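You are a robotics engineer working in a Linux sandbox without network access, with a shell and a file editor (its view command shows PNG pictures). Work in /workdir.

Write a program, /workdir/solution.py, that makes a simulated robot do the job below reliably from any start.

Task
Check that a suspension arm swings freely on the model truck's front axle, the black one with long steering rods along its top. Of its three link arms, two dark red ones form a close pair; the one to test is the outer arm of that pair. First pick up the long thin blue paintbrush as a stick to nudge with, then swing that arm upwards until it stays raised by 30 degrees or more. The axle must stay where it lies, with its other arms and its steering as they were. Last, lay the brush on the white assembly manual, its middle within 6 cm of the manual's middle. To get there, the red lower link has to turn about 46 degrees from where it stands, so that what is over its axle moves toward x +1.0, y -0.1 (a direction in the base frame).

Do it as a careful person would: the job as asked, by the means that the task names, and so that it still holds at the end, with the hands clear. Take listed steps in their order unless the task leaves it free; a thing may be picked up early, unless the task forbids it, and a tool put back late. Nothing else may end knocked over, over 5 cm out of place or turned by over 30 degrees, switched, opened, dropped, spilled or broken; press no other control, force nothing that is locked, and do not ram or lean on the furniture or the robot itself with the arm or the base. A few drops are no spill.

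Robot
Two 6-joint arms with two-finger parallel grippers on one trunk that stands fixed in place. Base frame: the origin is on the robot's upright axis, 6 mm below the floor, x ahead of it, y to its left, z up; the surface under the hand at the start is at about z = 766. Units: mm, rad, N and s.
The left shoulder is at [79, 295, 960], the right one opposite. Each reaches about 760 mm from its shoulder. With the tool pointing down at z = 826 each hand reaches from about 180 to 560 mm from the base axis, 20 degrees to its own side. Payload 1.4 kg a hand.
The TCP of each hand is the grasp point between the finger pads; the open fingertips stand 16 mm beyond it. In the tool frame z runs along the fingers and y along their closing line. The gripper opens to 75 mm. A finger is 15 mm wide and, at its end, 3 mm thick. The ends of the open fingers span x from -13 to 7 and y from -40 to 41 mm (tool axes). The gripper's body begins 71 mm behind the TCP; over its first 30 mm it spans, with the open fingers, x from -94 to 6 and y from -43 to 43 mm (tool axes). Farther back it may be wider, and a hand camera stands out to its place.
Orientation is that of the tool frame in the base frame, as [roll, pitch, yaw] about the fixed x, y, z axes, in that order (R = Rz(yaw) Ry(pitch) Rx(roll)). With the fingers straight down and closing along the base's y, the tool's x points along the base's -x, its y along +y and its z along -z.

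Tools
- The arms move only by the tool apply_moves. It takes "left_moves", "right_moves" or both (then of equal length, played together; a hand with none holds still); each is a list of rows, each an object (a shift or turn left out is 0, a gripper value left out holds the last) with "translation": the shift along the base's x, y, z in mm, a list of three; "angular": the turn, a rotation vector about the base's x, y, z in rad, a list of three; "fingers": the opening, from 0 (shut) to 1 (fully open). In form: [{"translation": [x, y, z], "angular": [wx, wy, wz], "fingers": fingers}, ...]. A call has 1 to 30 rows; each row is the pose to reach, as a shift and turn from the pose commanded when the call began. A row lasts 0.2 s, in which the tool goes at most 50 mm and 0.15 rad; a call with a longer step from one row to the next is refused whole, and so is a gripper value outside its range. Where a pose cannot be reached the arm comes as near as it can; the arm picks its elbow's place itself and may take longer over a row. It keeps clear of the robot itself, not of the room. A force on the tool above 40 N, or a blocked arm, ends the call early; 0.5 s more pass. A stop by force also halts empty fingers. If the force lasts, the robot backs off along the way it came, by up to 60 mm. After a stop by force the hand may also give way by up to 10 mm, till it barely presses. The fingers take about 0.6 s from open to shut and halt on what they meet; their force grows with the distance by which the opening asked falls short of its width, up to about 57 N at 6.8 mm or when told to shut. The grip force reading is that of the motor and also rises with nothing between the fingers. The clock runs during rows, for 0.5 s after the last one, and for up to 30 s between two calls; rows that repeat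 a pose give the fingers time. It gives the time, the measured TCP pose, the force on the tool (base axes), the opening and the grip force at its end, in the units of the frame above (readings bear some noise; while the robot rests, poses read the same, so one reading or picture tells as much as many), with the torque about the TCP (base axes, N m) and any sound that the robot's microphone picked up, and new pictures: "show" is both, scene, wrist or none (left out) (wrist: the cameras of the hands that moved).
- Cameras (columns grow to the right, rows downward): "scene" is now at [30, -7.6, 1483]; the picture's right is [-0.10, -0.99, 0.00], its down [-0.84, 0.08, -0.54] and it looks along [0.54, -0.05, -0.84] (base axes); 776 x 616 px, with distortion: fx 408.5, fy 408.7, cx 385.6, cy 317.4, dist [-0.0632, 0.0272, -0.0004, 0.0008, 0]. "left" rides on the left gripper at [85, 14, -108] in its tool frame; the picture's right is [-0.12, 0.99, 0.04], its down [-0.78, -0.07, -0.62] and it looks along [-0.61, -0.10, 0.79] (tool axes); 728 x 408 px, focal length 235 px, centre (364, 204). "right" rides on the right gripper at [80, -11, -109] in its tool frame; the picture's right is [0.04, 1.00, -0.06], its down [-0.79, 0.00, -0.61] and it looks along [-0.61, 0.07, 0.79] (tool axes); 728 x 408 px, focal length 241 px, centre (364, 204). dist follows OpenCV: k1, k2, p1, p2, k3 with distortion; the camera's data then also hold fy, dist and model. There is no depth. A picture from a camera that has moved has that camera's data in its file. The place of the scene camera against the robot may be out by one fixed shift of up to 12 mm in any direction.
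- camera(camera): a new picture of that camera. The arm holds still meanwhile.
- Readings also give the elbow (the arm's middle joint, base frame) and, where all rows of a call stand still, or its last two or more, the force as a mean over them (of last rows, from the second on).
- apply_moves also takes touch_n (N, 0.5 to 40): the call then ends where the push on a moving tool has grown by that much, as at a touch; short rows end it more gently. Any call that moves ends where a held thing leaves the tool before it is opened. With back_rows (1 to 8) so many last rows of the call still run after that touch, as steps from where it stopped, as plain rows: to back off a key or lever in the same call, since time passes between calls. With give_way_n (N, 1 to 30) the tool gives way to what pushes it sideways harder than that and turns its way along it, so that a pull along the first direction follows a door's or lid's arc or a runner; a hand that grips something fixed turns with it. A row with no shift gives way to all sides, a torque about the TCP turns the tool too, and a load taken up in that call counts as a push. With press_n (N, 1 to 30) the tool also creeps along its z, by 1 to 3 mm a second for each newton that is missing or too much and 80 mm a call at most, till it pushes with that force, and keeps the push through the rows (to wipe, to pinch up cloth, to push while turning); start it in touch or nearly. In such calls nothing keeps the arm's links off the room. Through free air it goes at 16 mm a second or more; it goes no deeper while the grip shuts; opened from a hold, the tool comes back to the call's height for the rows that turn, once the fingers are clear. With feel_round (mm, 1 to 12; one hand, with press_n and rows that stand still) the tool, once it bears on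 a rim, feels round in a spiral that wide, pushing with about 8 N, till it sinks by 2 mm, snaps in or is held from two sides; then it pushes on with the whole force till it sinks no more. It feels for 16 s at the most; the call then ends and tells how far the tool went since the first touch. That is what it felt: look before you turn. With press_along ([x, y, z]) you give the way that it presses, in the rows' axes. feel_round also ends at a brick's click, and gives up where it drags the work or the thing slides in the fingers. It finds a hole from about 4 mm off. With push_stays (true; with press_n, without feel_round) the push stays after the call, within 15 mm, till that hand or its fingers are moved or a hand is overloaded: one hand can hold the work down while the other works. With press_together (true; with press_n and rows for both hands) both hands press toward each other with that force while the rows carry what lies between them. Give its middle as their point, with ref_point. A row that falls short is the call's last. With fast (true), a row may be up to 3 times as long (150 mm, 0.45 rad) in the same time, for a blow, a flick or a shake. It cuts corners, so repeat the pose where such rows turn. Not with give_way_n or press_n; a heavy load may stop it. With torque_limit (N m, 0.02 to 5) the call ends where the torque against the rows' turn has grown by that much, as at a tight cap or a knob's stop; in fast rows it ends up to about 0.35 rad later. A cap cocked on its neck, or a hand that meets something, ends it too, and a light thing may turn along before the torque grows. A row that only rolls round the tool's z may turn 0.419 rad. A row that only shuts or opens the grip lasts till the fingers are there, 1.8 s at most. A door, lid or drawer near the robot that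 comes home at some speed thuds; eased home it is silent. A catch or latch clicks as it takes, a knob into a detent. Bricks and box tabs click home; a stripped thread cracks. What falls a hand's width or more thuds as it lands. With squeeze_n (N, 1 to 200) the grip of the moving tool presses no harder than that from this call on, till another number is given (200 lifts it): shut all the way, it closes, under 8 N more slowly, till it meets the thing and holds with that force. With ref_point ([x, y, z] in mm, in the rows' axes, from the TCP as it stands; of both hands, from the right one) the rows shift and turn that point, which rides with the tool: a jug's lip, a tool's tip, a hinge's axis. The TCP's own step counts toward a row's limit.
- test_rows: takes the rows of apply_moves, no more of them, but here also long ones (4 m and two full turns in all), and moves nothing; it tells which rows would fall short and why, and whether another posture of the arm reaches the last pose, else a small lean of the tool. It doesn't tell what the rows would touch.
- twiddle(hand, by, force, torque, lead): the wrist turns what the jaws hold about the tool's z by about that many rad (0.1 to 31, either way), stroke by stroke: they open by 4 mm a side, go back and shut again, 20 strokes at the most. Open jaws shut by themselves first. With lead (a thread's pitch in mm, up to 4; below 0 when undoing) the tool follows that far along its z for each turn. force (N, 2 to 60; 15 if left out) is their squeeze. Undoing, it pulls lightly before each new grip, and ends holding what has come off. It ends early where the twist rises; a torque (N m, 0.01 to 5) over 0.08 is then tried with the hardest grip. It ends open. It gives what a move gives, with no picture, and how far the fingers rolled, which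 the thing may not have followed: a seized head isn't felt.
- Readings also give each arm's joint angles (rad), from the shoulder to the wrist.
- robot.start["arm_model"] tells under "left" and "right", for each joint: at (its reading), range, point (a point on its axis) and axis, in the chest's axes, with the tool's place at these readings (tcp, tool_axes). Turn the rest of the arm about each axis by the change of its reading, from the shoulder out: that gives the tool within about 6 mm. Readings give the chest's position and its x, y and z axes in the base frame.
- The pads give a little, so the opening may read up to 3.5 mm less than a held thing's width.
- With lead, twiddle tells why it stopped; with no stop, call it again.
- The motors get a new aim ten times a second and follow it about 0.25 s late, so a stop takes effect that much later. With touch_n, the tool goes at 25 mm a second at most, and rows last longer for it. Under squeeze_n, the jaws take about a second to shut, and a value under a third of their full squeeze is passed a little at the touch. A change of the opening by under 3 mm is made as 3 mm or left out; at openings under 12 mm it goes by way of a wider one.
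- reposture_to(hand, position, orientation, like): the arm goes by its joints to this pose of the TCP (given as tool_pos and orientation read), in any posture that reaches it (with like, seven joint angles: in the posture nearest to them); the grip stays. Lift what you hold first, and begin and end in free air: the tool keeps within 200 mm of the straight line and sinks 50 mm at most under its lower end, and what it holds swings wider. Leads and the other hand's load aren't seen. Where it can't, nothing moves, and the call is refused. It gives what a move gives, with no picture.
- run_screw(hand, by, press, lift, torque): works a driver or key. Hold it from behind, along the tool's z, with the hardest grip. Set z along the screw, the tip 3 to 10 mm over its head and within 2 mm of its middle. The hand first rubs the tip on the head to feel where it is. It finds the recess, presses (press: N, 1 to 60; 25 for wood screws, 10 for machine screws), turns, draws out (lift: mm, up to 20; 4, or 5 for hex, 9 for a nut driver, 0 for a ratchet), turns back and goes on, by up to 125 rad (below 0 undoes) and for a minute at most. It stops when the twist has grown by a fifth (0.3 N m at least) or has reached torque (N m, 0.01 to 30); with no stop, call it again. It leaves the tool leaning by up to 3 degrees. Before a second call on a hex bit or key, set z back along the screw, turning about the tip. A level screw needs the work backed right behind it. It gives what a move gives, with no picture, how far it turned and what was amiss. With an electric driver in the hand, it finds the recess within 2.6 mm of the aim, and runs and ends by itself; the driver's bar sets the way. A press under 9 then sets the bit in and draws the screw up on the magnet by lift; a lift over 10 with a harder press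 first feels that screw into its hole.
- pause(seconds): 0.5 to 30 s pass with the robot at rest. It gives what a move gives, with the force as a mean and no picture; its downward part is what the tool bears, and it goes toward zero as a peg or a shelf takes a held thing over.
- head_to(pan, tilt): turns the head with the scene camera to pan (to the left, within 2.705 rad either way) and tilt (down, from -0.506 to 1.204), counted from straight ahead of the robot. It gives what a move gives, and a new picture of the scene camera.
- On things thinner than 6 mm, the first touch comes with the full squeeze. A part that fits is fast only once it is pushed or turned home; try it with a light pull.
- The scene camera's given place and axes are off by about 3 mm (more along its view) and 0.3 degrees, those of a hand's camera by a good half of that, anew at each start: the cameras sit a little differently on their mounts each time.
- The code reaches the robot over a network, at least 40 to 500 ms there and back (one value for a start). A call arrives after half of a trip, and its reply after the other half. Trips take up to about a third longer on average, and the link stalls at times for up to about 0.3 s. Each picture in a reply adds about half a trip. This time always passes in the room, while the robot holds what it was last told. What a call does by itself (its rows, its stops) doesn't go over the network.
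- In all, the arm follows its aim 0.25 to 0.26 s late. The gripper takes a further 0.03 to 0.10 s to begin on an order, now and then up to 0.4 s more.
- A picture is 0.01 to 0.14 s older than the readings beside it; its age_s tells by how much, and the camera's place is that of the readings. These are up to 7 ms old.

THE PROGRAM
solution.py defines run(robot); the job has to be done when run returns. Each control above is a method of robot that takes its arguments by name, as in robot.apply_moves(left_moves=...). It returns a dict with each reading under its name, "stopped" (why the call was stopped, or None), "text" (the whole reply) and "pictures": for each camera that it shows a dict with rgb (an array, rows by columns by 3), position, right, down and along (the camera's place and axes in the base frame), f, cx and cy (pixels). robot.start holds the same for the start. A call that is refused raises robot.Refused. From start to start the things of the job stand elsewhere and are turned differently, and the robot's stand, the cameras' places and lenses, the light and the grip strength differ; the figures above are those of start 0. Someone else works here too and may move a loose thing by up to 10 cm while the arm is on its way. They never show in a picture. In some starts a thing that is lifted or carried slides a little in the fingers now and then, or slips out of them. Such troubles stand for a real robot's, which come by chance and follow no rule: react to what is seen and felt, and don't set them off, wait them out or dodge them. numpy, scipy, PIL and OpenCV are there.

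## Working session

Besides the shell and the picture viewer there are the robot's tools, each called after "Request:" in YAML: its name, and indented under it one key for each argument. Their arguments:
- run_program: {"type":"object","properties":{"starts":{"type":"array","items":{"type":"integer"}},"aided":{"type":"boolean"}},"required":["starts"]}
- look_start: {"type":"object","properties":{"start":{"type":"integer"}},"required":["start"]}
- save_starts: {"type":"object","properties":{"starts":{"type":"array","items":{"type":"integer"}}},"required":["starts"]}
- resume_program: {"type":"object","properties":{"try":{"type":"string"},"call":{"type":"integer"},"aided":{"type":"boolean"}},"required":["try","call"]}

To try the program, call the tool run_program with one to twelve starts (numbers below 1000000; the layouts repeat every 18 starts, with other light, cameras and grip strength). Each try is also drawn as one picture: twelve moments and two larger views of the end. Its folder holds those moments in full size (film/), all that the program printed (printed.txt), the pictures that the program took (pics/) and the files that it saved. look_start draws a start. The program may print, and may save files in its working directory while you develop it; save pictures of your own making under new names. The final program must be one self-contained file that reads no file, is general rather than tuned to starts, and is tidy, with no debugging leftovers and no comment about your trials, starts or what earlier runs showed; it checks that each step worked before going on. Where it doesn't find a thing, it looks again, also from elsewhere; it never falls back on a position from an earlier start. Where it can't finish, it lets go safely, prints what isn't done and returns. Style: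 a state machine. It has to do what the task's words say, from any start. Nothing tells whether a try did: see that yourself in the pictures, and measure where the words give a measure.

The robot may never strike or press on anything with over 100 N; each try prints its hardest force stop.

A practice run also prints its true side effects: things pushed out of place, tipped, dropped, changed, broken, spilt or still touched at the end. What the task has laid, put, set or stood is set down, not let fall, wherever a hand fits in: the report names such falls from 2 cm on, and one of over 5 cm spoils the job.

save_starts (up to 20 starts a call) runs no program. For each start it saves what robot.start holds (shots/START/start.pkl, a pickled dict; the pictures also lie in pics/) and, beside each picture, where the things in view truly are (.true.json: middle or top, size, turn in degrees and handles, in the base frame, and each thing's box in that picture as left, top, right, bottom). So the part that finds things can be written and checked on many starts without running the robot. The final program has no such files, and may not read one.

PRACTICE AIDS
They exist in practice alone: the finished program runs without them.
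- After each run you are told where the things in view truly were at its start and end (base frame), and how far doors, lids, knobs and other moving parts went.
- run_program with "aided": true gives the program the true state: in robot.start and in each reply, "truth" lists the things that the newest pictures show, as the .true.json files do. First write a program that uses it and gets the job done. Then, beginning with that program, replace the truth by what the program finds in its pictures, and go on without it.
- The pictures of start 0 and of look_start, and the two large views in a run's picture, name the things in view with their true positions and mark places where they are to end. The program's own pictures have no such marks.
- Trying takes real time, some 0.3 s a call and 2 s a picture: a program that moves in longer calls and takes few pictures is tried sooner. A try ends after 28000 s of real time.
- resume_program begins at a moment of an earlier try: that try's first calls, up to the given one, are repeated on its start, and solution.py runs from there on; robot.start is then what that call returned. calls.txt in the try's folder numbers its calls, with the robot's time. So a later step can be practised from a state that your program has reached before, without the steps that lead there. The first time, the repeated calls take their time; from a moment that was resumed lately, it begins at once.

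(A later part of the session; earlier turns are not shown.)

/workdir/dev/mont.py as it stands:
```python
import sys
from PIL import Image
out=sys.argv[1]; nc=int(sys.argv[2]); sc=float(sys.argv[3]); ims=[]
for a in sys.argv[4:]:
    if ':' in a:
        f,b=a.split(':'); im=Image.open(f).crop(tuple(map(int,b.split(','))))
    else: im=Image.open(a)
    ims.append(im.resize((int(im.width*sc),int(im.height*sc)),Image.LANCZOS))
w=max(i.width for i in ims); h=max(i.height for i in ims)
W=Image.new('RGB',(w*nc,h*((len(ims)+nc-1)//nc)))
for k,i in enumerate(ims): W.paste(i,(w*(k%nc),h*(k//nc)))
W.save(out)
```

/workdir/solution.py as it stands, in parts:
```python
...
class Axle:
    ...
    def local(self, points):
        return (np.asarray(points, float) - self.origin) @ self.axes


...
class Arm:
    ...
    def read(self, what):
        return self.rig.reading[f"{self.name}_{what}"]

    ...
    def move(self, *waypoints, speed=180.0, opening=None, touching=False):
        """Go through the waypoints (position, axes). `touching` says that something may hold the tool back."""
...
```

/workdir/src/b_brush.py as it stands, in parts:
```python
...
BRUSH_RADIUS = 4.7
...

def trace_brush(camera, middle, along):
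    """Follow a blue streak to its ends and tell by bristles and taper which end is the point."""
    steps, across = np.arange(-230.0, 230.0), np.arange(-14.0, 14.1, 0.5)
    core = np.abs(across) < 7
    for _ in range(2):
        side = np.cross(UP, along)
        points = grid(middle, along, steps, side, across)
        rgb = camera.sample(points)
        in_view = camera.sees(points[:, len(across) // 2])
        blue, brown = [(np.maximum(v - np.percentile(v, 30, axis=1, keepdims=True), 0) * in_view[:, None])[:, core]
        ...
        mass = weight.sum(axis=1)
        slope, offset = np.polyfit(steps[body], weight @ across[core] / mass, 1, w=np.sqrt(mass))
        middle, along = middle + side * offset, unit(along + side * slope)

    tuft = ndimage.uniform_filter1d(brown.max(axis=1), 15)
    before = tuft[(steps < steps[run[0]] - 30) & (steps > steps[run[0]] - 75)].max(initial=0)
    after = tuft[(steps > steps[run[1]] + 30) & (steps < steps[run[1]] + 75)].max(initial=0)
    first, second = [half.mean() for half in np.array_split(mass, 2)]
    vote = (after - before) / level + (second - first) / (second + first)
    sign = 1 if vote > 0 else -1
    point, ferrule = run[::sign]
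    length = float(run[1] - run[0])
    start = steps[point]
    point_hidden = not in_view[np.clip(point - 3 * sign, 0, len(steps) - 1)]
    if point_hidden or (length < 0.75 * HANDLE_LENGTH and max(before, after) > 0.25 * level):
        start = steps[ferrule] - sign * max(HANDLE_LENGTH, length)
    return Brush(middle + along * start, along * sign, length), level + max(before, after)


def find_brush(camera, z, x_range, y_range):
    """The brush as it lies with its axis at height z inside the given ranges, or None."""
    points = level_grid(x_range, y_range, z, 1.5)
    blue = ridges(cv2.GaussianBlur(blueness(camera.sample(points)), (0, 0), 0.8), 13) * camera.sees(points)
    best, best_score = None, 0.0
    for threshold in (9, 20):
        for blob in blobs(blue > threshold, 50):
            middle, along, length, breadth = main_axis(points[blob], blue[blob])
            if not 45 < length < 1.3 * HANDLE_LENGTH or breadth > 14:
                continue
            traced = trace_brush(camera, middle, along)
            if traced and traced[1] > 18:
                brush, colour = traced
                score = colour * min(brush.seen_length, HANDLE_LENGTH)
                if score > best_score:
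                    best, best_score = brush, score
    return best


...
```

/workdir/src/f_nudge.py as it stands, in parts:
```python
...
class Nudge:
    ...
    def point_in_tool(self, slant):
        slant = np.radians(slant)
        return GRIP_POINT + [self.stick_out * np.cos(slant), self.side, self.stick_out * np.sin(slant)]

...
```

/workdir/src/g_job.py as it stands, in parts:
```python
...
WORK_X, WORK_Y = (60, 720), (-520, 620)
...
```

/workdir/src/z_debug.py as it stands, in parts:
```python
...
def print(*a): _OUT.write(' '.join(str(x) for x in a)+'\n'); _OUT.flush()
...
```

```bash
cd /workdir && cat src/f_nudge.py src/g_job.py src/z_debug.py dev/exp3.py dev/mk.sh
```

```text
# --------------------------------------------------------------------------- nudging the link

LEVER = 53.0                   # how far from the hinge the brush goes under the link
LINK_SIDE = 2.6                # the link's y there
OVERLAP = 5.0                  # how far the point goes past the link's middle
POINT_RADIUS = 1.5
RIM_HEIGHT = 23.0              # what the brush and the fingers clear beside the axle
ENTRY_SLOPE = 38.0
RAISE_TO = 45.0
RAISED_ENOUGH = 36.0


class BrushLost(StepFailed):
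    """The brush is no longer held as it has to be."""


def way_in(camera, axle, stick_out):
    """From which direction (axle frame) and how steeply the brush clears what lies beside the link."""
    spot = np.array([-LEVER, LINK_SIDE, 3.0])
    steps = np.arange(16.0, stick_out + 36.0)
    mat = np.percentile(camera.sample(level_grid((-40, 140), (-120, 60), 0, 6) + axle.origin).mean(axis=2), 80)
    free = {}
    for direction in (270, 265, 275, 260, 255, 250):
        lane = grid(spot, -heading(direction), steps, heading(direction + 90), np.arange(-6.0, 6.1, 2.0))
        taken = camera.sample(axle.world(lane)).mean(axis=2).min(axis=1) < 0.4 * mat
        free[direction] = steps[taken.argmax()] if taken.any() else steps[-1]
    direction = max(free, key=lambda way: free[way] - 0.4 * abs(way - 270))
    slope = np.degrees(np.arctan2(RIM_HEIGHT, free[direction] + OVERLAP))
    if free[direction] < stick_out + 25:
        slope = max(slope, np.degrees(np.arcsin((RIM_HEIGHT + 7) / stick_out)))
    return direction, float(np.clip(slope, 20, 33))


class Nudge:
    """Guides the point of the held brush under the link and lifts it, by the hand's own camera.

    It keeps the tool's pose in the axle's frame: readings carry it along, pictures correct it. The brush
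    pivots in the pads under a light push, so lowering the hand keeps its point down on the table.
    """

    def __init__(self, arm, axle, slant):
        self.arm, self.frame, self.raised = arm, axle.axes, axle.raised
        self.position, self.axes = axle.local(arm.position), axle.axes.T @ arm.axes
        self.aim_axes = self.axes
        self.slant, self.stick_out, self.side = slant, 0.0, 0.0
        self.measure_point(self.picture())

    def picture(self):
        """A new picture, with the camera told in the tool frame."""
        return self.arm.look().in_frame(*self.arm.pose)

    def from_axle(self, camera):
        return camera.in_frame(-self.axes.T @ self.position, self.axes.T)

    def point_in_tool(self, slant):
        slant = np.radians(slant)
        return GRIP_POINT + [self.stick_out * np.cos(slant), self.side, self.stick_out * np.sin(slant)]

    @property
    def point(self):
        return self.position + self.axes @ self.point_in_tool(self.slant)

    @property
    def slope(self):
        return self.slant - np.degrees(np.arcsin(self.axes[2, 0]))

    def measure_point(self, camera, near_link=False):
        """See how far the point sticks out, unless the link may be hiding it."""
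        pixel = held_point(camera, self.slant)
        if pixel is None:
            raise BrushLost("the brush does not stick out of the fingers")
        if near_link:
            view = self.from_axle(camera)
            rod = swung(OUTER_RED, self.raised)
            if abs(unit(np.cross(view.ray(pixel), rod[1] - rod[0])) @ (view.position - rod[0])) < 6:
                return
        along = np.array([np.cos(np.radians(self.slant)), 0.0, np.sin(np.radians(self.slant))])
        normal, ray = np.cross(along, [0, 1, 0]), camera.ray(pixel)
        point = camera.position + ray * ((GRIP_POINT - camera.position) @ normal) / (ray @ normal)
        self.stick_out, self.side = (point - GRIP_POINT) @ along, point[1]
        if self.stick_out < 42 or not camera.sees(point + 4 * along):
            raise BrushLost("the brush has slid too far in the fingers")

    def accept(self, seen):
        self.position, self.axes, self.raised = seen.local(self.position), seen.axes.T @ self.axes, seen.raised

    def observe(self, swing=None):
        """Correct the pose by a picture; `swing` is the angle to which the link has presumably been moved."""
        camera = self.picture()
        guess = Axle(np.zeros(3), np.eye(3), self.raised if swing is None else swing)
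        seen = fit_axle(self.from_axle(camera), guess, 2.0, 0.6, 0.1 if swing is None else 8.0)
        if seen is None:
            raise StepFailed("the link is not where it should be")
        self.accept(seen)
        while self.point[2] < POINT_RADIUS and self.slant > -20:
            self.slant -= 0.2
        self.measure_point(camera, near_link=True)

    def go(self, *points, slope=None, speed=40.0):
        """Bring the brush's point through these places; with `slope`, press it down to that slope."""
        slant = self.slant if slope is None else slope + np.degrees(np.arcsin(self.aim_axes[2, 0]))
        position, axes = self.arm.pose
        goal_axes = self.frame @ self.aim_axes @ self.axes.T @ self.frame.T @ axes
        offset = self.position + self.aim_axes @ self.point_in_tool(slant)
        try:
            self.arm.move(*[(position + self.frame @ (point - offset), goal_axes) for point in np.array(points)],
                          speed=speed)
        finally:
            self.position = self.position + self.frame.T @ (self.arm.position - position)
            self.axes = self.frame.T @ self.arm.axes @ axes.T @ self.frame @ self.axes
        if self.arm.opening < 2:
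            raise BrushLost("the brush has slipped out of the fingers")

    def face(self, direction):
        self.aim_axes = tool_axes(direction, self.slant - ENTRY_SLOPE)

    def survey(self):
        """From above, with both red links in view, measure where the axle lies and how far the link is raised."""
        point = np.array([-85.0, 0.0, 55.0 + 0.5 * max(self.raised, 0.0)])
        mount = self.arm.mount
        eye = point + self.aim_axes @ (mount.position - self.point_in_tool(self.slant))
        ray = self.aim_axes @ mount.ray((mount.centre[0], 75))
        point[1] += -15 - (eye + ray * (15 - eye[2]) / ray[2])[1]
        self.go(at_height(self.point, max(self.point[2], point[2])), point, speed=120)
        for _ in range(3):
            camera = self.picture()
            self.measure_point(camera)
            view = self.from_axle(camera)
            rough, score = search_axle(view, Axle(np.zeros(3), np.eye(3)), 45)
            if score > 1.0:
                for rough.raised in sorted(range(0, 56, 11), key=lambda angle: abs(angle - self.raised)):
                    seen = fit_axle(view, rough, 12.0, 3.0, 1.0 if self.raised == rough.raised == 0 else 12.0, True)
                    if seen is not None:
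                        return self.accept(seen)
                point += np.clip(rough.origin, -25, 25)
            point += [-8, -12, 5]
            self.go(point, speed=80)
        raise StepFailed("the hand's camera does not find the red links")

    def slide_under(self, slope):
        x = -LEVER * np.cos(np.radians(self.raised))
        self.go((x, LINK_SIDE + 18, self.point[2]), (x, LINK_SIDE + 10, 20), speed=80)
        self.observe()
        self.go((x, LINK_SIDE + 10, 6))
        self.observe()
        self.go((x, LINK_SIDE + 9, POINT_RADIUS), slope=slope + 4, speed=25)
        self.observe()
        self.go((x, LINK_SIDE + 3, POINT_RADIUS), slope=slope + 2, speed=20)
        self.observe()
        for _ in range(4):
            if self.point[1] < LINK_SIDE - OVERLAP + 1.5:
                return
            self.go((x, LINK_SIDE - OVERLAP, POINT_RADIUS), slope=min(slope, self.slope), speed=15)
            self.observe()
        raise StepFailed("the brush does not get under the link")

    def lift(self):
        start, side = self.raised, self.point[1]

        def under_link(angle):
            return (-LEVER * np.cos(np.radians(max(angle, start))), side,
                    POINT_RADIUS + LEVER * np.sin(np.radians(angle)))

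        angle = 0.0
        for _ in range(7):
            ahead = RAISE_TO - (self.raised if angle > start else angle)
            if ahead < 3:
                return
            goal = angle + min(17.0, 0.85 * ahead)
            self.go(*[under_link(step) for step in np.linspace(angle, goal, 4)[1:]], speed=25)
            self.observe(swing=max(self.raised + goal - max(angle, start), start))
            angle = goal
            if self.raised < angle - 12:
                raise StepFailed("the link does not follow the brush")

    def withdraw(self):
        """Draw the point out sideways, so that it can rise without touching the link."""
        x, y, z = self.point
        if y < LINK_SIDE + 14:
            self.go((x, LINK_SIDE + 16, max(z, 5.0)), speed=30)


# --------------------------------------------------------------------------- the job

TABLE_GUESS = 762.0            # only until a hand has touched the table
WORK_X, WORK_Y = (60, 720), (-520, 620)
PARKED = {"left": (np.array([270.0, 470.0, 980.0]), tool_axes(205)),
          "right": (np.array([270.0, -470.0, 980.0]), tool_axes(155))}
HEAD_POSES = [(0.0, 1.0), (0.3, 0.9), (-0.3, 0.9), (0.0, 0.7)]
APPROACH_OPENING = 40.0
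CARRY_HEIGHT = 30.0


def pose_over(spot, axes, height):
    """The tool pose with the grip point over a spot and the lowest fingertip corner `height` above it."""
    return at_height(spot - axes @ GRIP_POINT, spot[2] + height - (FINGERTIP @ axes[2]).min()), axes


@dataclass
class Grasp:
    """How a hand takes the brush: how far from the point, and whether the tool's x faces the point."""
    arm: Arm
    distance: float
    faces_point: bool
    lean: float = 0.0
    bank: float = 0.0
    as_stick: bool = False

    def pose(self, brush, height):
        axes = tool_axes(azimuth(-brush.along if self.faces_point else brush.along), self.lean, self.bank)
        return pose_over(at_height(brush.at(self.distance), self.arm.table_z), axes, height)

    def room(self, brush):
        return min(self.arm.room(*self.pose(brush, height)) for height in (-15, 60))


class Job:
    """The state machine. Each state is a method that returns the next one."""

    def __init__(self, robot):
        self.rig = Rig(robot)
        self.left, self.right = self.rig.left, self.rig.right
        self.left.table_z = self.right.table_z = TABLE_GUESS
        self.brush = self.grasp = None
        self.raised = 0.0

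    def travel(self, arm, pose, opening=None):
        """Go to a pose by the joints, at a height that clears the things on the table."""
        position, axes = arm.pose
        cruise = TABLE_GUESS + 130
        first, last = [arm.inverse(at_height(p, max(p[2], cruise)), a)[0] for p, a in (arm.pose, pose)]
        count = int(np.abs(last - first).max() / 0.33) + 2
        arm.move(*[arm.forward(joints)[:2] for joints in np.linspace(first, last, count)], pose, opening=opening)

    def park(self, *arms):
        for arm in arms:
            if np.linalg.norm(arm.position - PARKED[arm.name][0]) > 25:
                self.travel(arm, PARKED[arm.name])

    def touch_down(self, arm, position, axes):
        """Lower the hand till the fingertips stand on what is below, and leave them there with a light push."""
        for depth in (12, 24, 36):
            arm.move((position - depth * UP, axes), speed=40, touching=True)
            if arm.position[2] > position[2] - depth + 6:
                arm.move((arm.position - 4 * UP, axes), touching=True)
                return
        raise StepFailed("the fingers do not meet the table")

    def stick_grasp(self):
        arm = self.left
        for lean in (25, 20, 15):
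            along = np.array([np.cos(np.radians(lean - 8)), 0, np.sin(np.radians(lean - 8))])
            distance = max([52] + [d for d in range(52, 84) if arm.mount.sees(GRIP_POINT + along * (d + 17), 4)])
            grasp = Grasp(arm, distance, True, lean, as_stick=True)
            if grasp.room(self.brush) > 0.08:
                return grasp
        return None

    def pick(self, grasp):
        arm, brush = grasp.arm, self.brush
        self.travel(arm, grasp.pose(brush, 65), APPROACH_OPENING)
        height = 65
        for _ in range(10):
            seen = find_brush(arm.look(), arm.table_z + BRUSH_RADIUS, WORK_X, WORK_Y)
            print(seen)
            if seen is None:
                raise StepFailed("the hand's camera does not find the brush")
            brush = seen
            miss = (grasp.pose(brush, height)[0] - arm.position)
            near = abs(miss @ brush.along) < 6 and abs(miss @ np.cross(UP, brush.along)) < 8
            if height == 0 and near:
                break
            if height == 25 and near:
                height = 0
                self.touch_down(arm, *grasp.pose(brush, 0))
                arm.table_z = arm.position[2] + (FINGERTIP @ arm.axes[2]).min()
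                print('table', arm.table_z)
            else:
                rise = [(arm.position + 25 * UP, arm.axes)] if height == 0 else []
                height = 25
                arm.move(*rise, grasp.pose(brush, height), speed=100)
        arm.grip(0)
        arm.move((arm.position + CARRY_HEIGHT * UP, arm.axes), speed=60)
        self.grasp = grasp

    def set_down(self, grasp, brush):
        arm = grasp.arm
        self.carry(arm, grasp.pose(brush, CARRY_HEIGHT))
        self.touch_down(arm, *grasp.pose(brush, 0))
        arm.move((arm.position + 0.5 * UP, arm.axes), touching=True)
        arm.grip(26)
        arm.move((arm.position + 60 * UP, arm.axes), speed=80)

    def carry(self, arm, pose):
        (start, axes), (goal, goal_axes) = arm.pose, pose
        first, last = arm.inverse(start, axes)[0], arm.inverse(goal, goal_axes)[0]
        count = int(np.abs(last - first).max() / 0.33) + 2
        arm.move(*[(start + (goal - start) * part, arm.forward(first + (last - first) * part)[1])
                   for part in np.linspace(0, 1, count)[1:]], speed=140)

# ---- development hooks
import pickle as _pk
np.set_printoptions(precision=1,suppress=True,linewidth=200)
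_LOG=[]; TRUTH={}; _OUT=open('out.txt','w')
def print(*a): _OUT.write(' '.join(str(x) for x in a)+'\n'); _OUT.flush()
def _note(control,args,rep):
    _LOG.append((control,args,rep))
    for t in rep.get('truth') or []: TRUTH[t['name']]=t
_call=Rig.call; _init=Rig.__init__; _move=Arm.move
def _c(s,control,**a):
    r=_call(s,control,**a); _note(control,a,r)
    if r.get('pictures'): print('   #%d pic'%(len(_LOG)-1),*r['pictures'])
    return r
def _i(s,robot): _note('start',{},robot.start); _init(s,robot)
def _tr():
    B=TRUTH.get('grease brush'); L=TRUTH.get('red lower link')
    return '' if not B else 'B %s yaw %s z %s L %s %s %s'%(B['centre'],B['yaw'],B['foot_top_z'],L['now'],L['pivot'],L['axis'][0])
def _m(s,*w,**k):
    try: _move(s,*w,**k)
    finally: print('   #%d'%(len(_LOG)-1),s.name[0],'t',s.rig.reading['t'],'at',s.position,'err',s.position-w[-1][0],np.degrees(turn_vector(s.axes@w[-1][1].T)),'F',s.read('contact_force'),'w',s.opening,_tr())
Rig.call=_c; Rig.__init__=_i; Arm.move=_m
_run=run
def run(robot):
    try: _run(robot)
    finally: _pk.dump(_LOG,open('log.pkl','wb'))
def _truetip():
    B=TRUTH.get('grease brush'); K=TRUTH.get('red lower link')
    if not B: return ''
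    true=Axle(np.array(K['pivot'])-HINGE,turn(-UP*np.arcsin(K['axis'][0])))
    sl=np.arcsin((B['foot_top_z'][1]-B['foot_top_z'][0]-3)/225)
    return 'TRUE tip %s slope %.0f raised %.1f'%(true.local(B['centre']-112.5*(heading(B['yaw'])*np.cos(sl)+UP*np.sin(sl))),np.degrees(sl),K['now']+.8)
def _wrap(name):
    f=getattr(Nudge,name)
    def g(s,*a,**k):
        try: return f(s,*a,**k)
        finally: print(name,'tip',s.point,'slope %.0f raised %.1f out %.1f'%(s.slope,s.raised,s.stick_out),_truetip())
    setattr(Nudge,name,g)
if 'Nudge' in globals(): _wrap('observe'); _wrap('survey')

def run(robot):
    J=Job(robot); rig=J.rig; L,Rt=J.left,J.right
    J.park(L,Rt); cam=rig.look()
    J.brush=find_brush(cam,767,WORK_X,WORK_Y); print(J.brush)
    g=J.stick_grasp(); print(g)
    try:
        J.pick(g)
        axle=find_axle(cam,L.table_z,(200,1000),(-400,700))
        n=Nudge(L,axle,g.lean); d,s=way_in(cam,axle,n.stick_out); print('way',d,s,n.stick_out)
        J.carry(L,pose_over(axle.world((-230,0,0)),axle.axes@tool_axes(d,g.lean-10),55))
        n.face(d); n.survey(); n.slide_under(s); n.lift(); n.withdraw(); n.survey()
        n.go((-200,0,n.point[2]),speed=120)
        g.lean=n.slant; g.distance=n.stick_out
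        J.set_down(g,Brush(np.array([290.,130,0]),heading(-80),0))
    except StepFailed as e:
        print('FAILED',e); L.move((L.position+[0,20,5],L.axes))
    J.park(L); rig.look(); rig.look(-0.4,0.9)
    m=np.array(TRUTH['assembly manual']['centre'])
    J.travel(Rt,((m[0]-130,m[1],930),tool_axes(180,0)),75); Rt.look()
cd /workdir; cat src/a_base.py src/b_brush.py $(ls src/c_*.py src/d_*.py 2>/dev/null) src/e_arm.py "$@" src/z_debug.py > solution.py
```

```bash
cd /workdir && ls runs/008_start16 runs/008_start16/pics runs/008_start16/film && cat runs/008_start16/out.txt && cat runs/008_start16/calls.txt | cut -c1-220 && cat runs/008_start8/out.txt
```

```text
runs/008_start16:
calls.txt
film
film.png
log.pkl
out.txt
pics
printed.txt
solution.py

runs/008_start16/film:
00_0s.png
01_7s.png
02_7s.png
03_8s.png
04_13s.png
05_18s.png
06_18s.png
07_28s.png
08_29s.png
09_31s.png
10_31s.png
11_34s.png

runs/008_start16/pics:
000_left.json
000_left.png
000_right.json
000_right.png
000_scene.json
000_scene.png
004_scene.json
004_scene.png
006_left.json
006_left.png
009_left.json
009_left.png
012_left.json
012_left.png
019_scene.json
019_scene.png
020_scene.json
020_scene.png
022_right.json
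022_right.png
   #1 l t 2.5 at [268.3 472.8 980.6] err [-1.7  2.8  0.6] [ 0.6 -0.2  0. ] F [0.9, 0.3, -2.7] w 75.1 B [243.0, 57.0, 771.0] yaw -49.0 z [766.0, 776.0] L -0.8 [514.0, 235.0, 773.0] 0.04
   #2 r t 6.8 at [ 271.3 -471.5  979.5] err [ 1.3 -1.5 -0.5] [-0.4 -0.1  0.2] F [3.7, -3.7, 1.7] w 75.1 B [243.0, 57.0, 771.0] yaw -49.0 z [766.0, 776.0] L -0.8 [514.0, 235.0, 773.0] 0.04
   #3 pic scene
Brush(point=array([179.3, 131.7, 767. ]), along=array([ 0.7, -0.8, -0. ]), seen_length=149.0)
Grasp(arm=<<run_path>.Arm object at 0x7f24a7995550>, distance=71, faces_point=True, lean=25, bank=0.0, as_stick=True)
   #4 l t 13.1 at [219.2  80.2 847.8] err [-4.3 -0.8  0.8] [ 0.   0.3 -0.2] F [-0.2, 0.2, 1.0] w 40.1 B [243.0, 57.0, 771.0] yaw -49.0 z [766.0, 776.0] L -0.8 [514.0, 235.0, 773.0] 0.04
   #5 pic left
Brush(point=array([172.2, 137.7, 766.7]), along=array([ 0.6, -0.8,  0. ]), seen_length=172.0)
   #6 l t 14.9 at [213.6  84.4 805.7] err [-0.6 -0.7 -1.3] [0.1 0.2 0.7] F [0.5, 0.0, 1.7] w 40.1 B [243.0, 57.0, 771.0] yaw -49.0 z [766.0, 776.0] L -0.8 [514.0, 235.0, 773.0] 0.04
   #7 pic left
Brush(point=array([169.6, 137.1, 766.7]), along=array([ 0.6, -0.8, -0. ]), seen_length=157.0)
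   #8 l t 17.2 at [211.2  84.9 783.3] err [-0.1  0.6 13.3] [0.4 0.1 0.3] F [0.7, -0.7, 7.3] w 40.1 B [243.0, 57.0, 771.0] yaw -49.0 z [766.0, 776.0] L -0.8 [514.0, 235.0, 773.0] 0.04
   #9 l t 18.2 at [211.4  84.9 783.8] err [0.2 0.  4.5] [ 0.3 -0.   0.3] F [2.9, -2.6, 3.5] w 40.1 B [243.0, 57.0, 771.0] yaw -49.0 z [766.0, 776.0] L -0.8 [514.0, 235.0, 773.0] 0.04
table 763.7868537647165
   #10 pic left
Brush(point=array([168.7, 136.7, 768.5]), along=array([ 0.6, -0.8,  0. ]), seen_length=139.0)
   #12 l t 22.0 at [215.9  88.7 812.8] err [ 2.  -0.1 -0.7] [-0.1 -0.1 -0.5] F [-0.1, 0.5, -1.4] w 0.0 B [246.0, 63.0, 771.0] yaw -49.0 z [765.0, 777.0] L -0.8 [514.0, 235.0, 773.0] 0.04
FAILED the left arm was stopped: stopped in row 4 (left hand): the held thing left the tool; the commanded pose is now the measured one
   #13 l t 23.1 at [214.6 109.1 817.2] err [-1.3  0.4 -0.6] [0.2 0.1 0. ] F [0.8, -3.0, -1.2] w 0.0 B [245.0, 62.0, 771.0] yaw -49.0 z [765.0, 778.0] L -0.8 [514.0, 235.0, 773.0] 0.04
   #14 l t 27.9 at [270.  472.3 981.3] err [0.  2.3 1.3] [ 0.2 -0.2  0.1] F [-0.6, -0.5, -1.5] w 0.0 B [245.0, 62.0, 771.0] yaw -49.0 z [765.0, 778.0] L -0.8 [514.0, 235.0, 773.0] 0.04
   #15 pic scene
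   #16 pic scene
   #17 r t 33.8 at [ 337.4 -267.2  926.4] err [ 0.4 -0.2 -3.6] [0.2 1.  0.1] F [2.3, -0.8, 1.0] w 75.1 B [245.0, 62.0, 771.0] yaw -49.0 z [765.0, 778.0] L -0.8 [514.0, 235.0, 773.0] 0.04
   #18 pic right
1 2.5 s apply_moves
2 6.8 s apply_moves
3 8.2 s head_to
4 13.1 s apply_moves
5 13.3 s camera
6 14.9 s apply_moves
7 15.1 s camera
8 17.2 s apply_moves
9 18.2 s apply_moves
10 18.4 s camera
11 20.5 s apply_moves
12 22.0 s apply_moves
13 23.1 s apply_moves
14 27.9 s apply_moves
15 29.0 s head_to
16 30.6 s head_to
17 33.8 s apply_moves
18 34.0 s camera
   #1 l t 2.7 at [269.9 469.6 976.8] err [-0.1 -0.4 -3.2] [-0.3  0.1 -0.1] F [-1.9, -1.5, -1.5] w 75.0 B [284.0, 146.0, 759.0] yaw -90.0 z [754.0, 763.0] L -0.8 [531.0, 294.0, 761.0] 0.04
   #2 r t 7.2 at [ 270.3 -469.   983. ] err [0.3 1.  3. ] [-0.4 -0.4 -0.2] F [-0.6, 1.3, -3.1] w 75.0 B [284.0, 146.0, 759.0] yaw -90.0 z [754.0, 763.0] L -0.8 [531.0, 294.0, 761.0] 0.04
   #3 pic scene
Brush(point=array([270.5, 257. , 767. ]), along=array([ 0., -1., -0.]), seen_length=162.0)
Grasp(arm=<<run_path>.Arm object at 0x7fc2f1e09550>, distance=71, faces_point=True, lean=25, bank=0.0, as_stick=True)
   #4 l t 15.2 at [268.6 190.3 845.7] err [-2.1  0.6 -1.3] [0.3 0.8 0. ] F [0.4, 0.7, 1.4] w 40.0 B [284.0, 146.0, 759.0] yaw -90.0 z [754.0, 763.0] L -0.8 [531.0, 294.0, 761.0] 0.04
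   #5 pic left
Brush(point=array([275.3, 249.3, 766.7]), along=array([-0., -1., -0.]), seen_length=159.0)
   #6 l t 17.6 at [274.  182.5 808.1] err [-0.7  0.5  1.1] [ 0.3  0.2 -0.3] F [-0.7, 0.4, 2.0] w 40.0 B [284.0, 146.0, 759.0] yaw -90.0 z [754.0, 763.0] L -0.8 [531.0, 294.0, 761.0] 0.04
   #7 pic left
Brush(point=array([275.3, 248.7, 766.7]), along=array([-0., -1., -0.]), seen_length=151.0)
   #8 l t 20.3 at [272.6 182.2 769.6] err [-2.   0.7 -0.4] [ 0.1  0.2 -0.1] F [0.0, 0.7, 1.0] w 40.0 B [284.0, 146.0, 759.0] yaw -90.0 z [754.0, 763.0] L -0.8 [531.0, 294.0, 761.0] 0.04
   #9 l t 21.8 at [274.3 181.5 766.9] err [-0.3  0.   8.9] [0.7 0.3 0.6] F [-3.5, 2.0, 6.8] w 39.8 B [284.0, 146.0, 759.0] yaw -90.0 z [754.0, 763.0] L -0.8 [531.0, 294.0, 761.0] 0.04
   #10 l t 23.1 at [273.9 182.4 766.4] err [-0.4  0.9  3.5] [1.  0.2 0.2] F [0.3, -3.5, 6.7] w 39.8 B [284.0, 146.0, 759.0] yaw -90.0 z [754.0, 763.0] L -0.8 [531.0, 294.0, 761.0] 0.04
table 746.3195623050511
   #11 pic left
Brush(point=array([275.2, 254. , 751. ]), along=array([-0., -1., -0.]), seen_length=138.0)
   #13 l t 27.5 at [279.3 181.2 796.9] err [ 5.1 -2.5  0.6] [-0.4 -0.2 -0.5] F [0.6, -3.4, -4.0] w 5.0 B [285.0, 144.0, 788.0] yaw -91.0 z [782.0, 794.0] L -0.8 [531.0, 294.0, 761.0] 0.04
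   #14 pic left
way 275 23.999684914846576 73.75871110423883
   #16 l t 36.4 at [297.3 307.6 820.3] err [-0.3  1.2  0.2] [ 0.4 -0.2  0.1] F [3.4, 0.7, -1.4] w 5.0 B [296.0, 347.0, 817.0] yaw 92.0 z [784.0, 851.0] L -0.8 [531.0, 294.0, 761.0] 0.04
   #18 l t 45.4 at [453.7 430.1 878. ] err [ 0.4 -0.2 -0.3] [-0.3 -0.3 -0.1] F [-4.8, 1.0, 0.5] w 5.0 B [462.0, 394.0, 851.0] yaw -84.0 z [798.0, 905.0] L -0.8 [531.0, 294.0, 761.0] 0.04
   #19 pic left
   #20 l t 47.4 at [444.  419.  881.4] err [-1.4  0.7 -1.6] [0.2 0.9 0. ] F [5.3, -0.4, -1.8] w 5.0 B [452.0, 386.0, 854.0] yaw -84.0 z [800.0, 908.0] L -0.8 [531.0, 294.0, 761.0] 0.04
   #21 pic left
   #22 l t 49.5 at [436.7 407.  889.3] err [-0.1  0.   1.1] [-0.1  0.1 -0. ] F [4.5, -1.0, -0.6] w 5.0 B [445.0, 374.0, 863.0] yaw -84.0 z [809.0, 917.0] L -0.8 [531.0, 294.0, 761.0] 0.04
   #23 pic left
   #24 l t 51.4 at [428.7 395.5 892.5] err [ 0.4 -0.1 -0.8] [ 0.1  0.2 -0.2] F [4.3, -1.2, -2.0] w 5.0 B [437.0, 363.0, 866.0] yaw -84.0 z [811.0, 920.0] L -0.8 [531.0, 294.0, 761.0] 0.04
survey tip [-108.9  -83.9   69.1] slope 38 raised 0.0 out 73.8 TRUE tip [-111.   163.4   59. ] slope 28 raised 0.0
FAILED the hand's camera does not find the red links
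   #25 l t 52.7 at [428.6 415.7 897.5] err [-0.1  0.2  0. ] [0.2 0.1 0.2] F [4.0, -0.9, -0.5] w 5.0 B [437.0, 381.0, 870.0] yaw -84.0 z [816.0, 925.0] L -0.8 [531.0, 294.0, 761.0] 0.04
   #26 l t 58.2 at [268.5 468.3 980.1] err [-1.5 -1.7  0.1] [-0.2  0.1  0. ] F [1.6, 1.5, -0.5] w 5.0 B [308.0, 480.0, 987.0] yaw 25.0 z [933.0, 1041.0] L -0.8 [531.0, 294.0, 761.0] 0.04
   #27 pic scene
   #28 pic scene
   #29 r t 65.0 at [ 356.4 -198.   928.4] err [-1.6  3.  -1.6] [0.5 0.2 0. ] F [-4.4, -0.9, -1.0] w 75.0 B [308.0, 480.0, 988.0] yaw 25.0 z [933.0, 1042.0] L -0.8 [531.0, 294.0, 761.0] 0.04
   #30 pic right
```

View /workdir/start0/pics/000_scene.png

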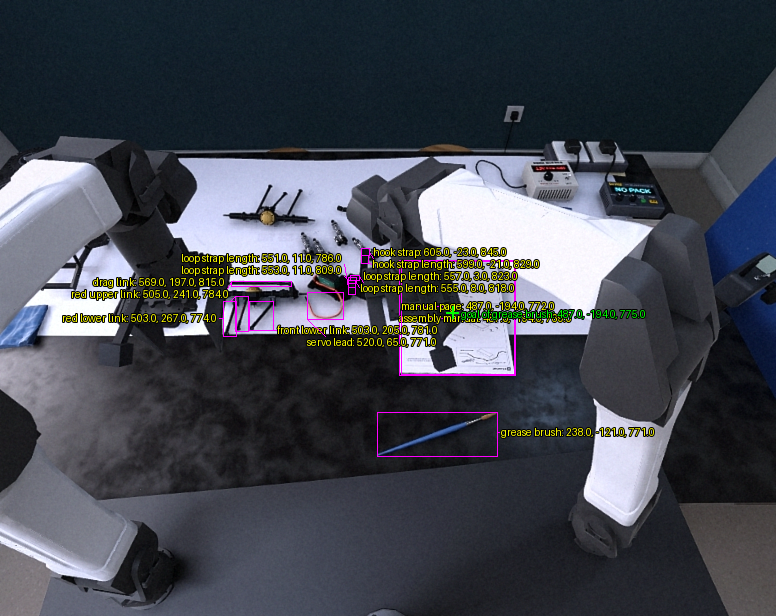

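```bash
cd /workdir && python dev/mont.py /tmp/m.png 2 1.0 runs/008_start16/pics/009_left.png runs/008_start16/pics/012_left.png runs/008_start8/pics/013_left.png runs/008_start8/pics/016_left.png; ls runs/008_start8/pics; python - <<'E'
import pickle
L=pickle.load(open('runs/008_start16/log.pkl','rb'))
for i in (9,11,12):
    c,a,r=L[i]; print(i,c,a); print(r['text'][:900]); print([ (t['centre'],t['foot_top_z']) for t in r.get('truth',[]) if 'brush' in t['name']])
E
```

```text
000_left.json
000_left.png
000_right.json
000_right.png
000_scene.json
000_scene.png
004_scene.json
004_scene.png
007_left.json
007_left.png
009_left.json
009_left.png
014_left.json
014_left.png
018_left.json
018_left.png
025_left.json
025_left.png
028_left.json
028_left.png
030_left.json
030_left.png
036_scene.json
036_scene.png
037_scene.json
037_scene.png
039_right.json
039_right.png
9 apply_moves {'left_moves': [{'translation': [-0.16621404894959824, 0.3391783600032454, 9.297731865183096], 'angular': [-0.00036578716768512844, 0.000534294944640619, -0.0013434436819959057]}, {'translation': [-0.16621404894959824, 0.3391783600032454, 9.297731865183096], 'angular': [-0.00036578716768512844, 0.000534294944640619, -0.0013434436819959057]}]}
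t: 18.2
left_tool_pos: [211.4, 84.9, 783.8]
left_orientation: [3.138, -0.44, 2.246]
left_contact_force: [2.9, -2.6, 3.5]
left_ft_torque: [0.06, -0.05, -0.02]
left_grip_width: 40.1
left_grip_force: 0.0
left_joint angles: [0.941, 0.806, 0.0, 1.693, 1.082, 1.555, 0.042]
left_elbow: [184.0, 130.0, 1143.0]
right_tool_pos: [271.1, -471.6, 979.4]
right_orientation: [-3.138, 0.005, 2.707]
right_contact_force: [1.4, -1.4, 0.6]
right_ft_torque: [-0.08, 0.01, -0.02]
right_grip_width: 75.1
right_grip_force: 0.0
right_joint angles: [-0.646, 0.157, 0.0, 1.656, 1.321, 1.574, -0.213]
right_elbow: [109.1, -336.9, 1221.0]
left joints allow a turn about the tool's z of: [0.698, -2.094]
chest position: [-0.1, -0.1, 960.1]
chest axes: [[1.0, 0.0, 0.0], [0.0, 1.0, 0.0001], [0.0, -0.0001, 1.0]]
head pan, tilt: [0.0, 1.0]
[([243.0, 57.0, 771.0], [766.0, 776.0])]
11 apply_moves {'left_moves': [{'fingers': 0.0}, {'fingers': 0.0}, {'fingers': 0.0}, {'fingers': 0.0}]}
t: 20.5
left_tool_pos: [213.9, 88.8, 783.5]
left_orientation: [3.123, -0.445, 2.238]
left_contact_force: [2.7, -1.0, 3.6]
left_mean force: [2.38, -1.66, 3.79]
left_ft_torque: [0.0, -0.12, -0.03]
left_grip_width: 4.8
left_grip_force: 55.1
left_joint angles: [0.939, 0.806, 0.0, 1.698, 1.082, 1.574, 0.031]
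left_elbow: [184.0, 130.0, 1143.0]
right_tool_pos: [271.1, -471.6, 979.4]
right_orientation: [-3.138, 0.005, 2.707]
right_contact_force: [3.1, -1.6, 0.4]
right_mean force: [1.97, -1.23, 0.49]
right_ft_torque: [-0.04, 0.0, -0.04]
right_grip_width: 75.1
right_grip_force: 0.1
right_joint angles: [-0.646, 0.157, 0.0, 1.656, 1.321, 1.574, -0.213]
right_elbow: [109.1, -336.9, 1221.0]
left joints allow a turn about the tool's z of: [0.873, -2.094]
chest position: [-0.1, 0.0, 960.1]
chest axes: [[1.0, 0.0, 0.0], [0.0, 1.0, 0.0], [0.0, 0.0, 1.0]]
head pan, tilt: [0.0, 1.0]
[([247.0, 61.0, 771.0], [766.0, 776.0])]
12 apply_moves {'left_moves': [{'translation': [7.139066979428094, -2.439773568522014, 22.363660308461363], 'angular': [-0.004961422186357101, -0.02019319236888298, -0.014407420600455736]}, {'translation': [7.045414696071703, -2.3121279826720524, 32.418543935967364], 'angular': [-0.0049614144361846075, -0.020193186596103085, -0.014407420664758775]}, {'translation': [6.949814207008103, -2.181827043958606, 42.47243975099639], 'angular': [-0.00496140789592524, -0.02019318172453714, -0.014407420719023442]}, {'translation': [6.949814207008103, -2.181827043958606, 42.47243975099639], 'angular': [-0.00496140789592524, -0.02019318172453714, -0.014407420719023442]}]}
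t: 22.0
left_tool_pos: [215.9, 88.7, 812.8]
left_orientation: [3.122, -0.443, 2.23]
left_contact_force: [-0.1, 0.5, -1.4]
left_ft_torque: [-0.01, -0.02, 0.0]
left_grip_width: 0.0
left_grip_force: 42.8
left_joint angles: [0.935, 0.742, 0.0, 1.676, 1.168, 1.578, 0.023]
left_elbow: [176.9, 140.1, 1155.0]
right_tool_pos: [271.1, -471.6, 979.4]
right_orientation: [-3.138, 0.005, 2.707]
right_contact_force: [1.6, -1.0, 0.7]
right_ft_torque: [-0.11, -0.01, -0.01]
right_grip_width: 75.1
right_grip_force: 0.0
right_joint angles: [-0.646, 0.157, 0.0, 1.656, 1.321, 1.574, -0.213]
right_elbow: [109.1, -336.9, 1221.0]
left joints allow a turn about the tool's z of: [1.047, -2.094]
chest position: [-0.1, 0.0, 960.1]
chest axes: [[1.0, 0.0, 0.0], [0.0, 1.0, 0.0], [0.0, 0.0, 1.0]]
head pan, tilt: [0.0, 1.0]
stopped in row 4 (left hand): the held thing left the tool; the commanded pose is now the measure
[([246.0, 63.0, 771.0], [765.0, 777.0])]Traceback (most recent call last):
  File "/workdir/dev/mont.py", line 7, in <module>
    else: im=Image.open(a)
             ~~~~~~~~~~^^^
    fp = builtins.open(filename, "rb")
FileNotFoundError: [Errno 2] No such file or directory: 'runs/008_start8/pics/013_left.png'
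```

View /tmp/m.png

```text
The path /tmp/m.png does not exist. Please provide a valid path.
```

```bash
cd /workdir && python dev/mont.py /tmp/m.png 2 1.0 runs/008_start16/pics/009_left.png runs/008_start16/pics/012_left.png runs/008_start8/pics/014_left.png runs/008_start8/pics/018_left.png
```

```text
(no output)
```

View /tmp/m.png

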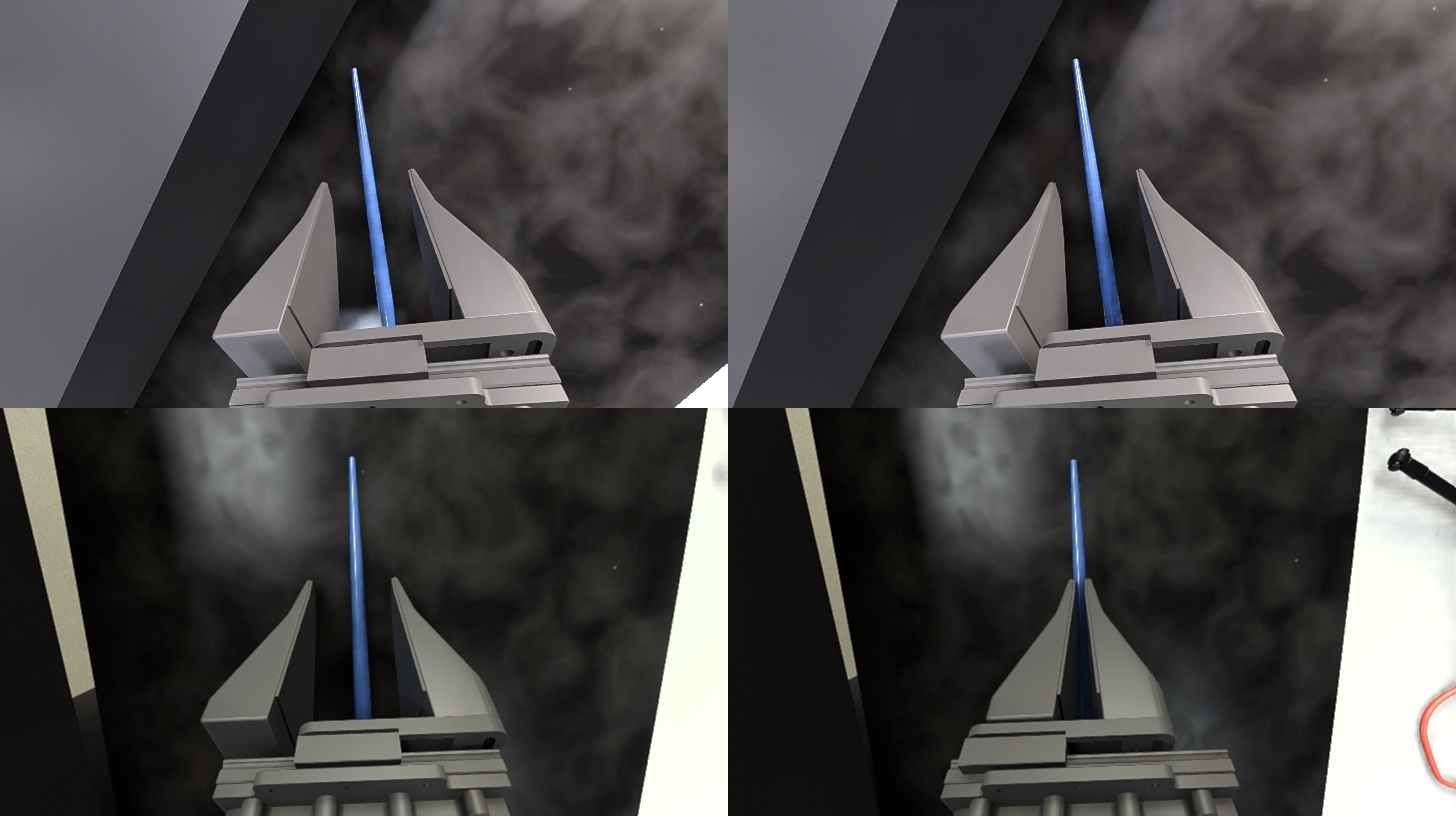

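```bash
cd /workdir && python - <<'E'
import re
p='src/f_nudge.py'; s=open(p).read()
s=s.replace('''        self.position, self.axes = axle.local(arm.position), axle.axes.T @ arm.axes
        self.aim_axes = self.axes
''','''        self.shift, self.twist = -axle.origin @ axle.axes, np.eye(3)
        self.aim_axes = self.axes
''')
s=s.replace('''    def picture(self):
''','''    @property
    def position(self):
        return self.arm.position @ self.frame + self.shift

    @property
    def axes(self):
        return self.twist @ self.frame.T @ self.arm.axes

    def picture(self):
''',1)
s=s.replace('''        self.position, self.axes, self.raised = seen.local(self.position), seen.axes.T @ self.axes, seen.raised
''','''        self.shift = self.shift + seen.local(self.position) - self.position
        self.twist, self.raised = seen.axes.T @ self.twist, seen.raised
''')
old=s[s.index("        position, axes = self.arm.pose\n        goal_axes"):s.index("        if self.arm.opening < 2:")]
s=s.replace(old,'''        offset = self.shift + self.aim_axes @ self.point_in_tool(slant)
        axes = self.frame @ self.twist.T @ self.aim_axes
        self.arm.move(*[(self.frame @ (point - offset), axes) for point in np.array(points)], speed=speed)
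''')
open(p,'w').write(s)
p='src/b_brush.py'; s=open(p).read()
s=s.replace("def trace_brush(camera, middle, along):","def trace_brush(camera, middle, along, known_way):")
s=s.replace("    vote = (after - before) / level + (second - first) / (second + first)\n",
"    vote = (after - before) / level + (second - first) / (second + first) + 3 * (along @ known_way)\n")
s=s.replace('''def find_brush(camera, z, x_range, y_range):''','''def find_brush(camera, z, x_range, y_range, known_way=np.zeros(3)):''')
s=s.replace("trace_brush(camera, middle, along)\n","trace_brush(camera, middle, along, known_way)\n")
open(p,'w').write(s)
p='src/g_job.py'; s=open(p).read()
s=s.replace("arm.table_z + BRUSH_RADIUS, WORK_X, WORK_Y)","arm.table_z + BRUSH_RADIUS, WORK_X, WORK_Y, brush.along)")
open(p,'w').write(s)
E
bash dev/mk.sh src/f_nudge.py src/g_job.py dev/exp3.py; python -c "import ast;ast.parse(open('/workdir/solution.py').read())"
```

```text
(no output)
```

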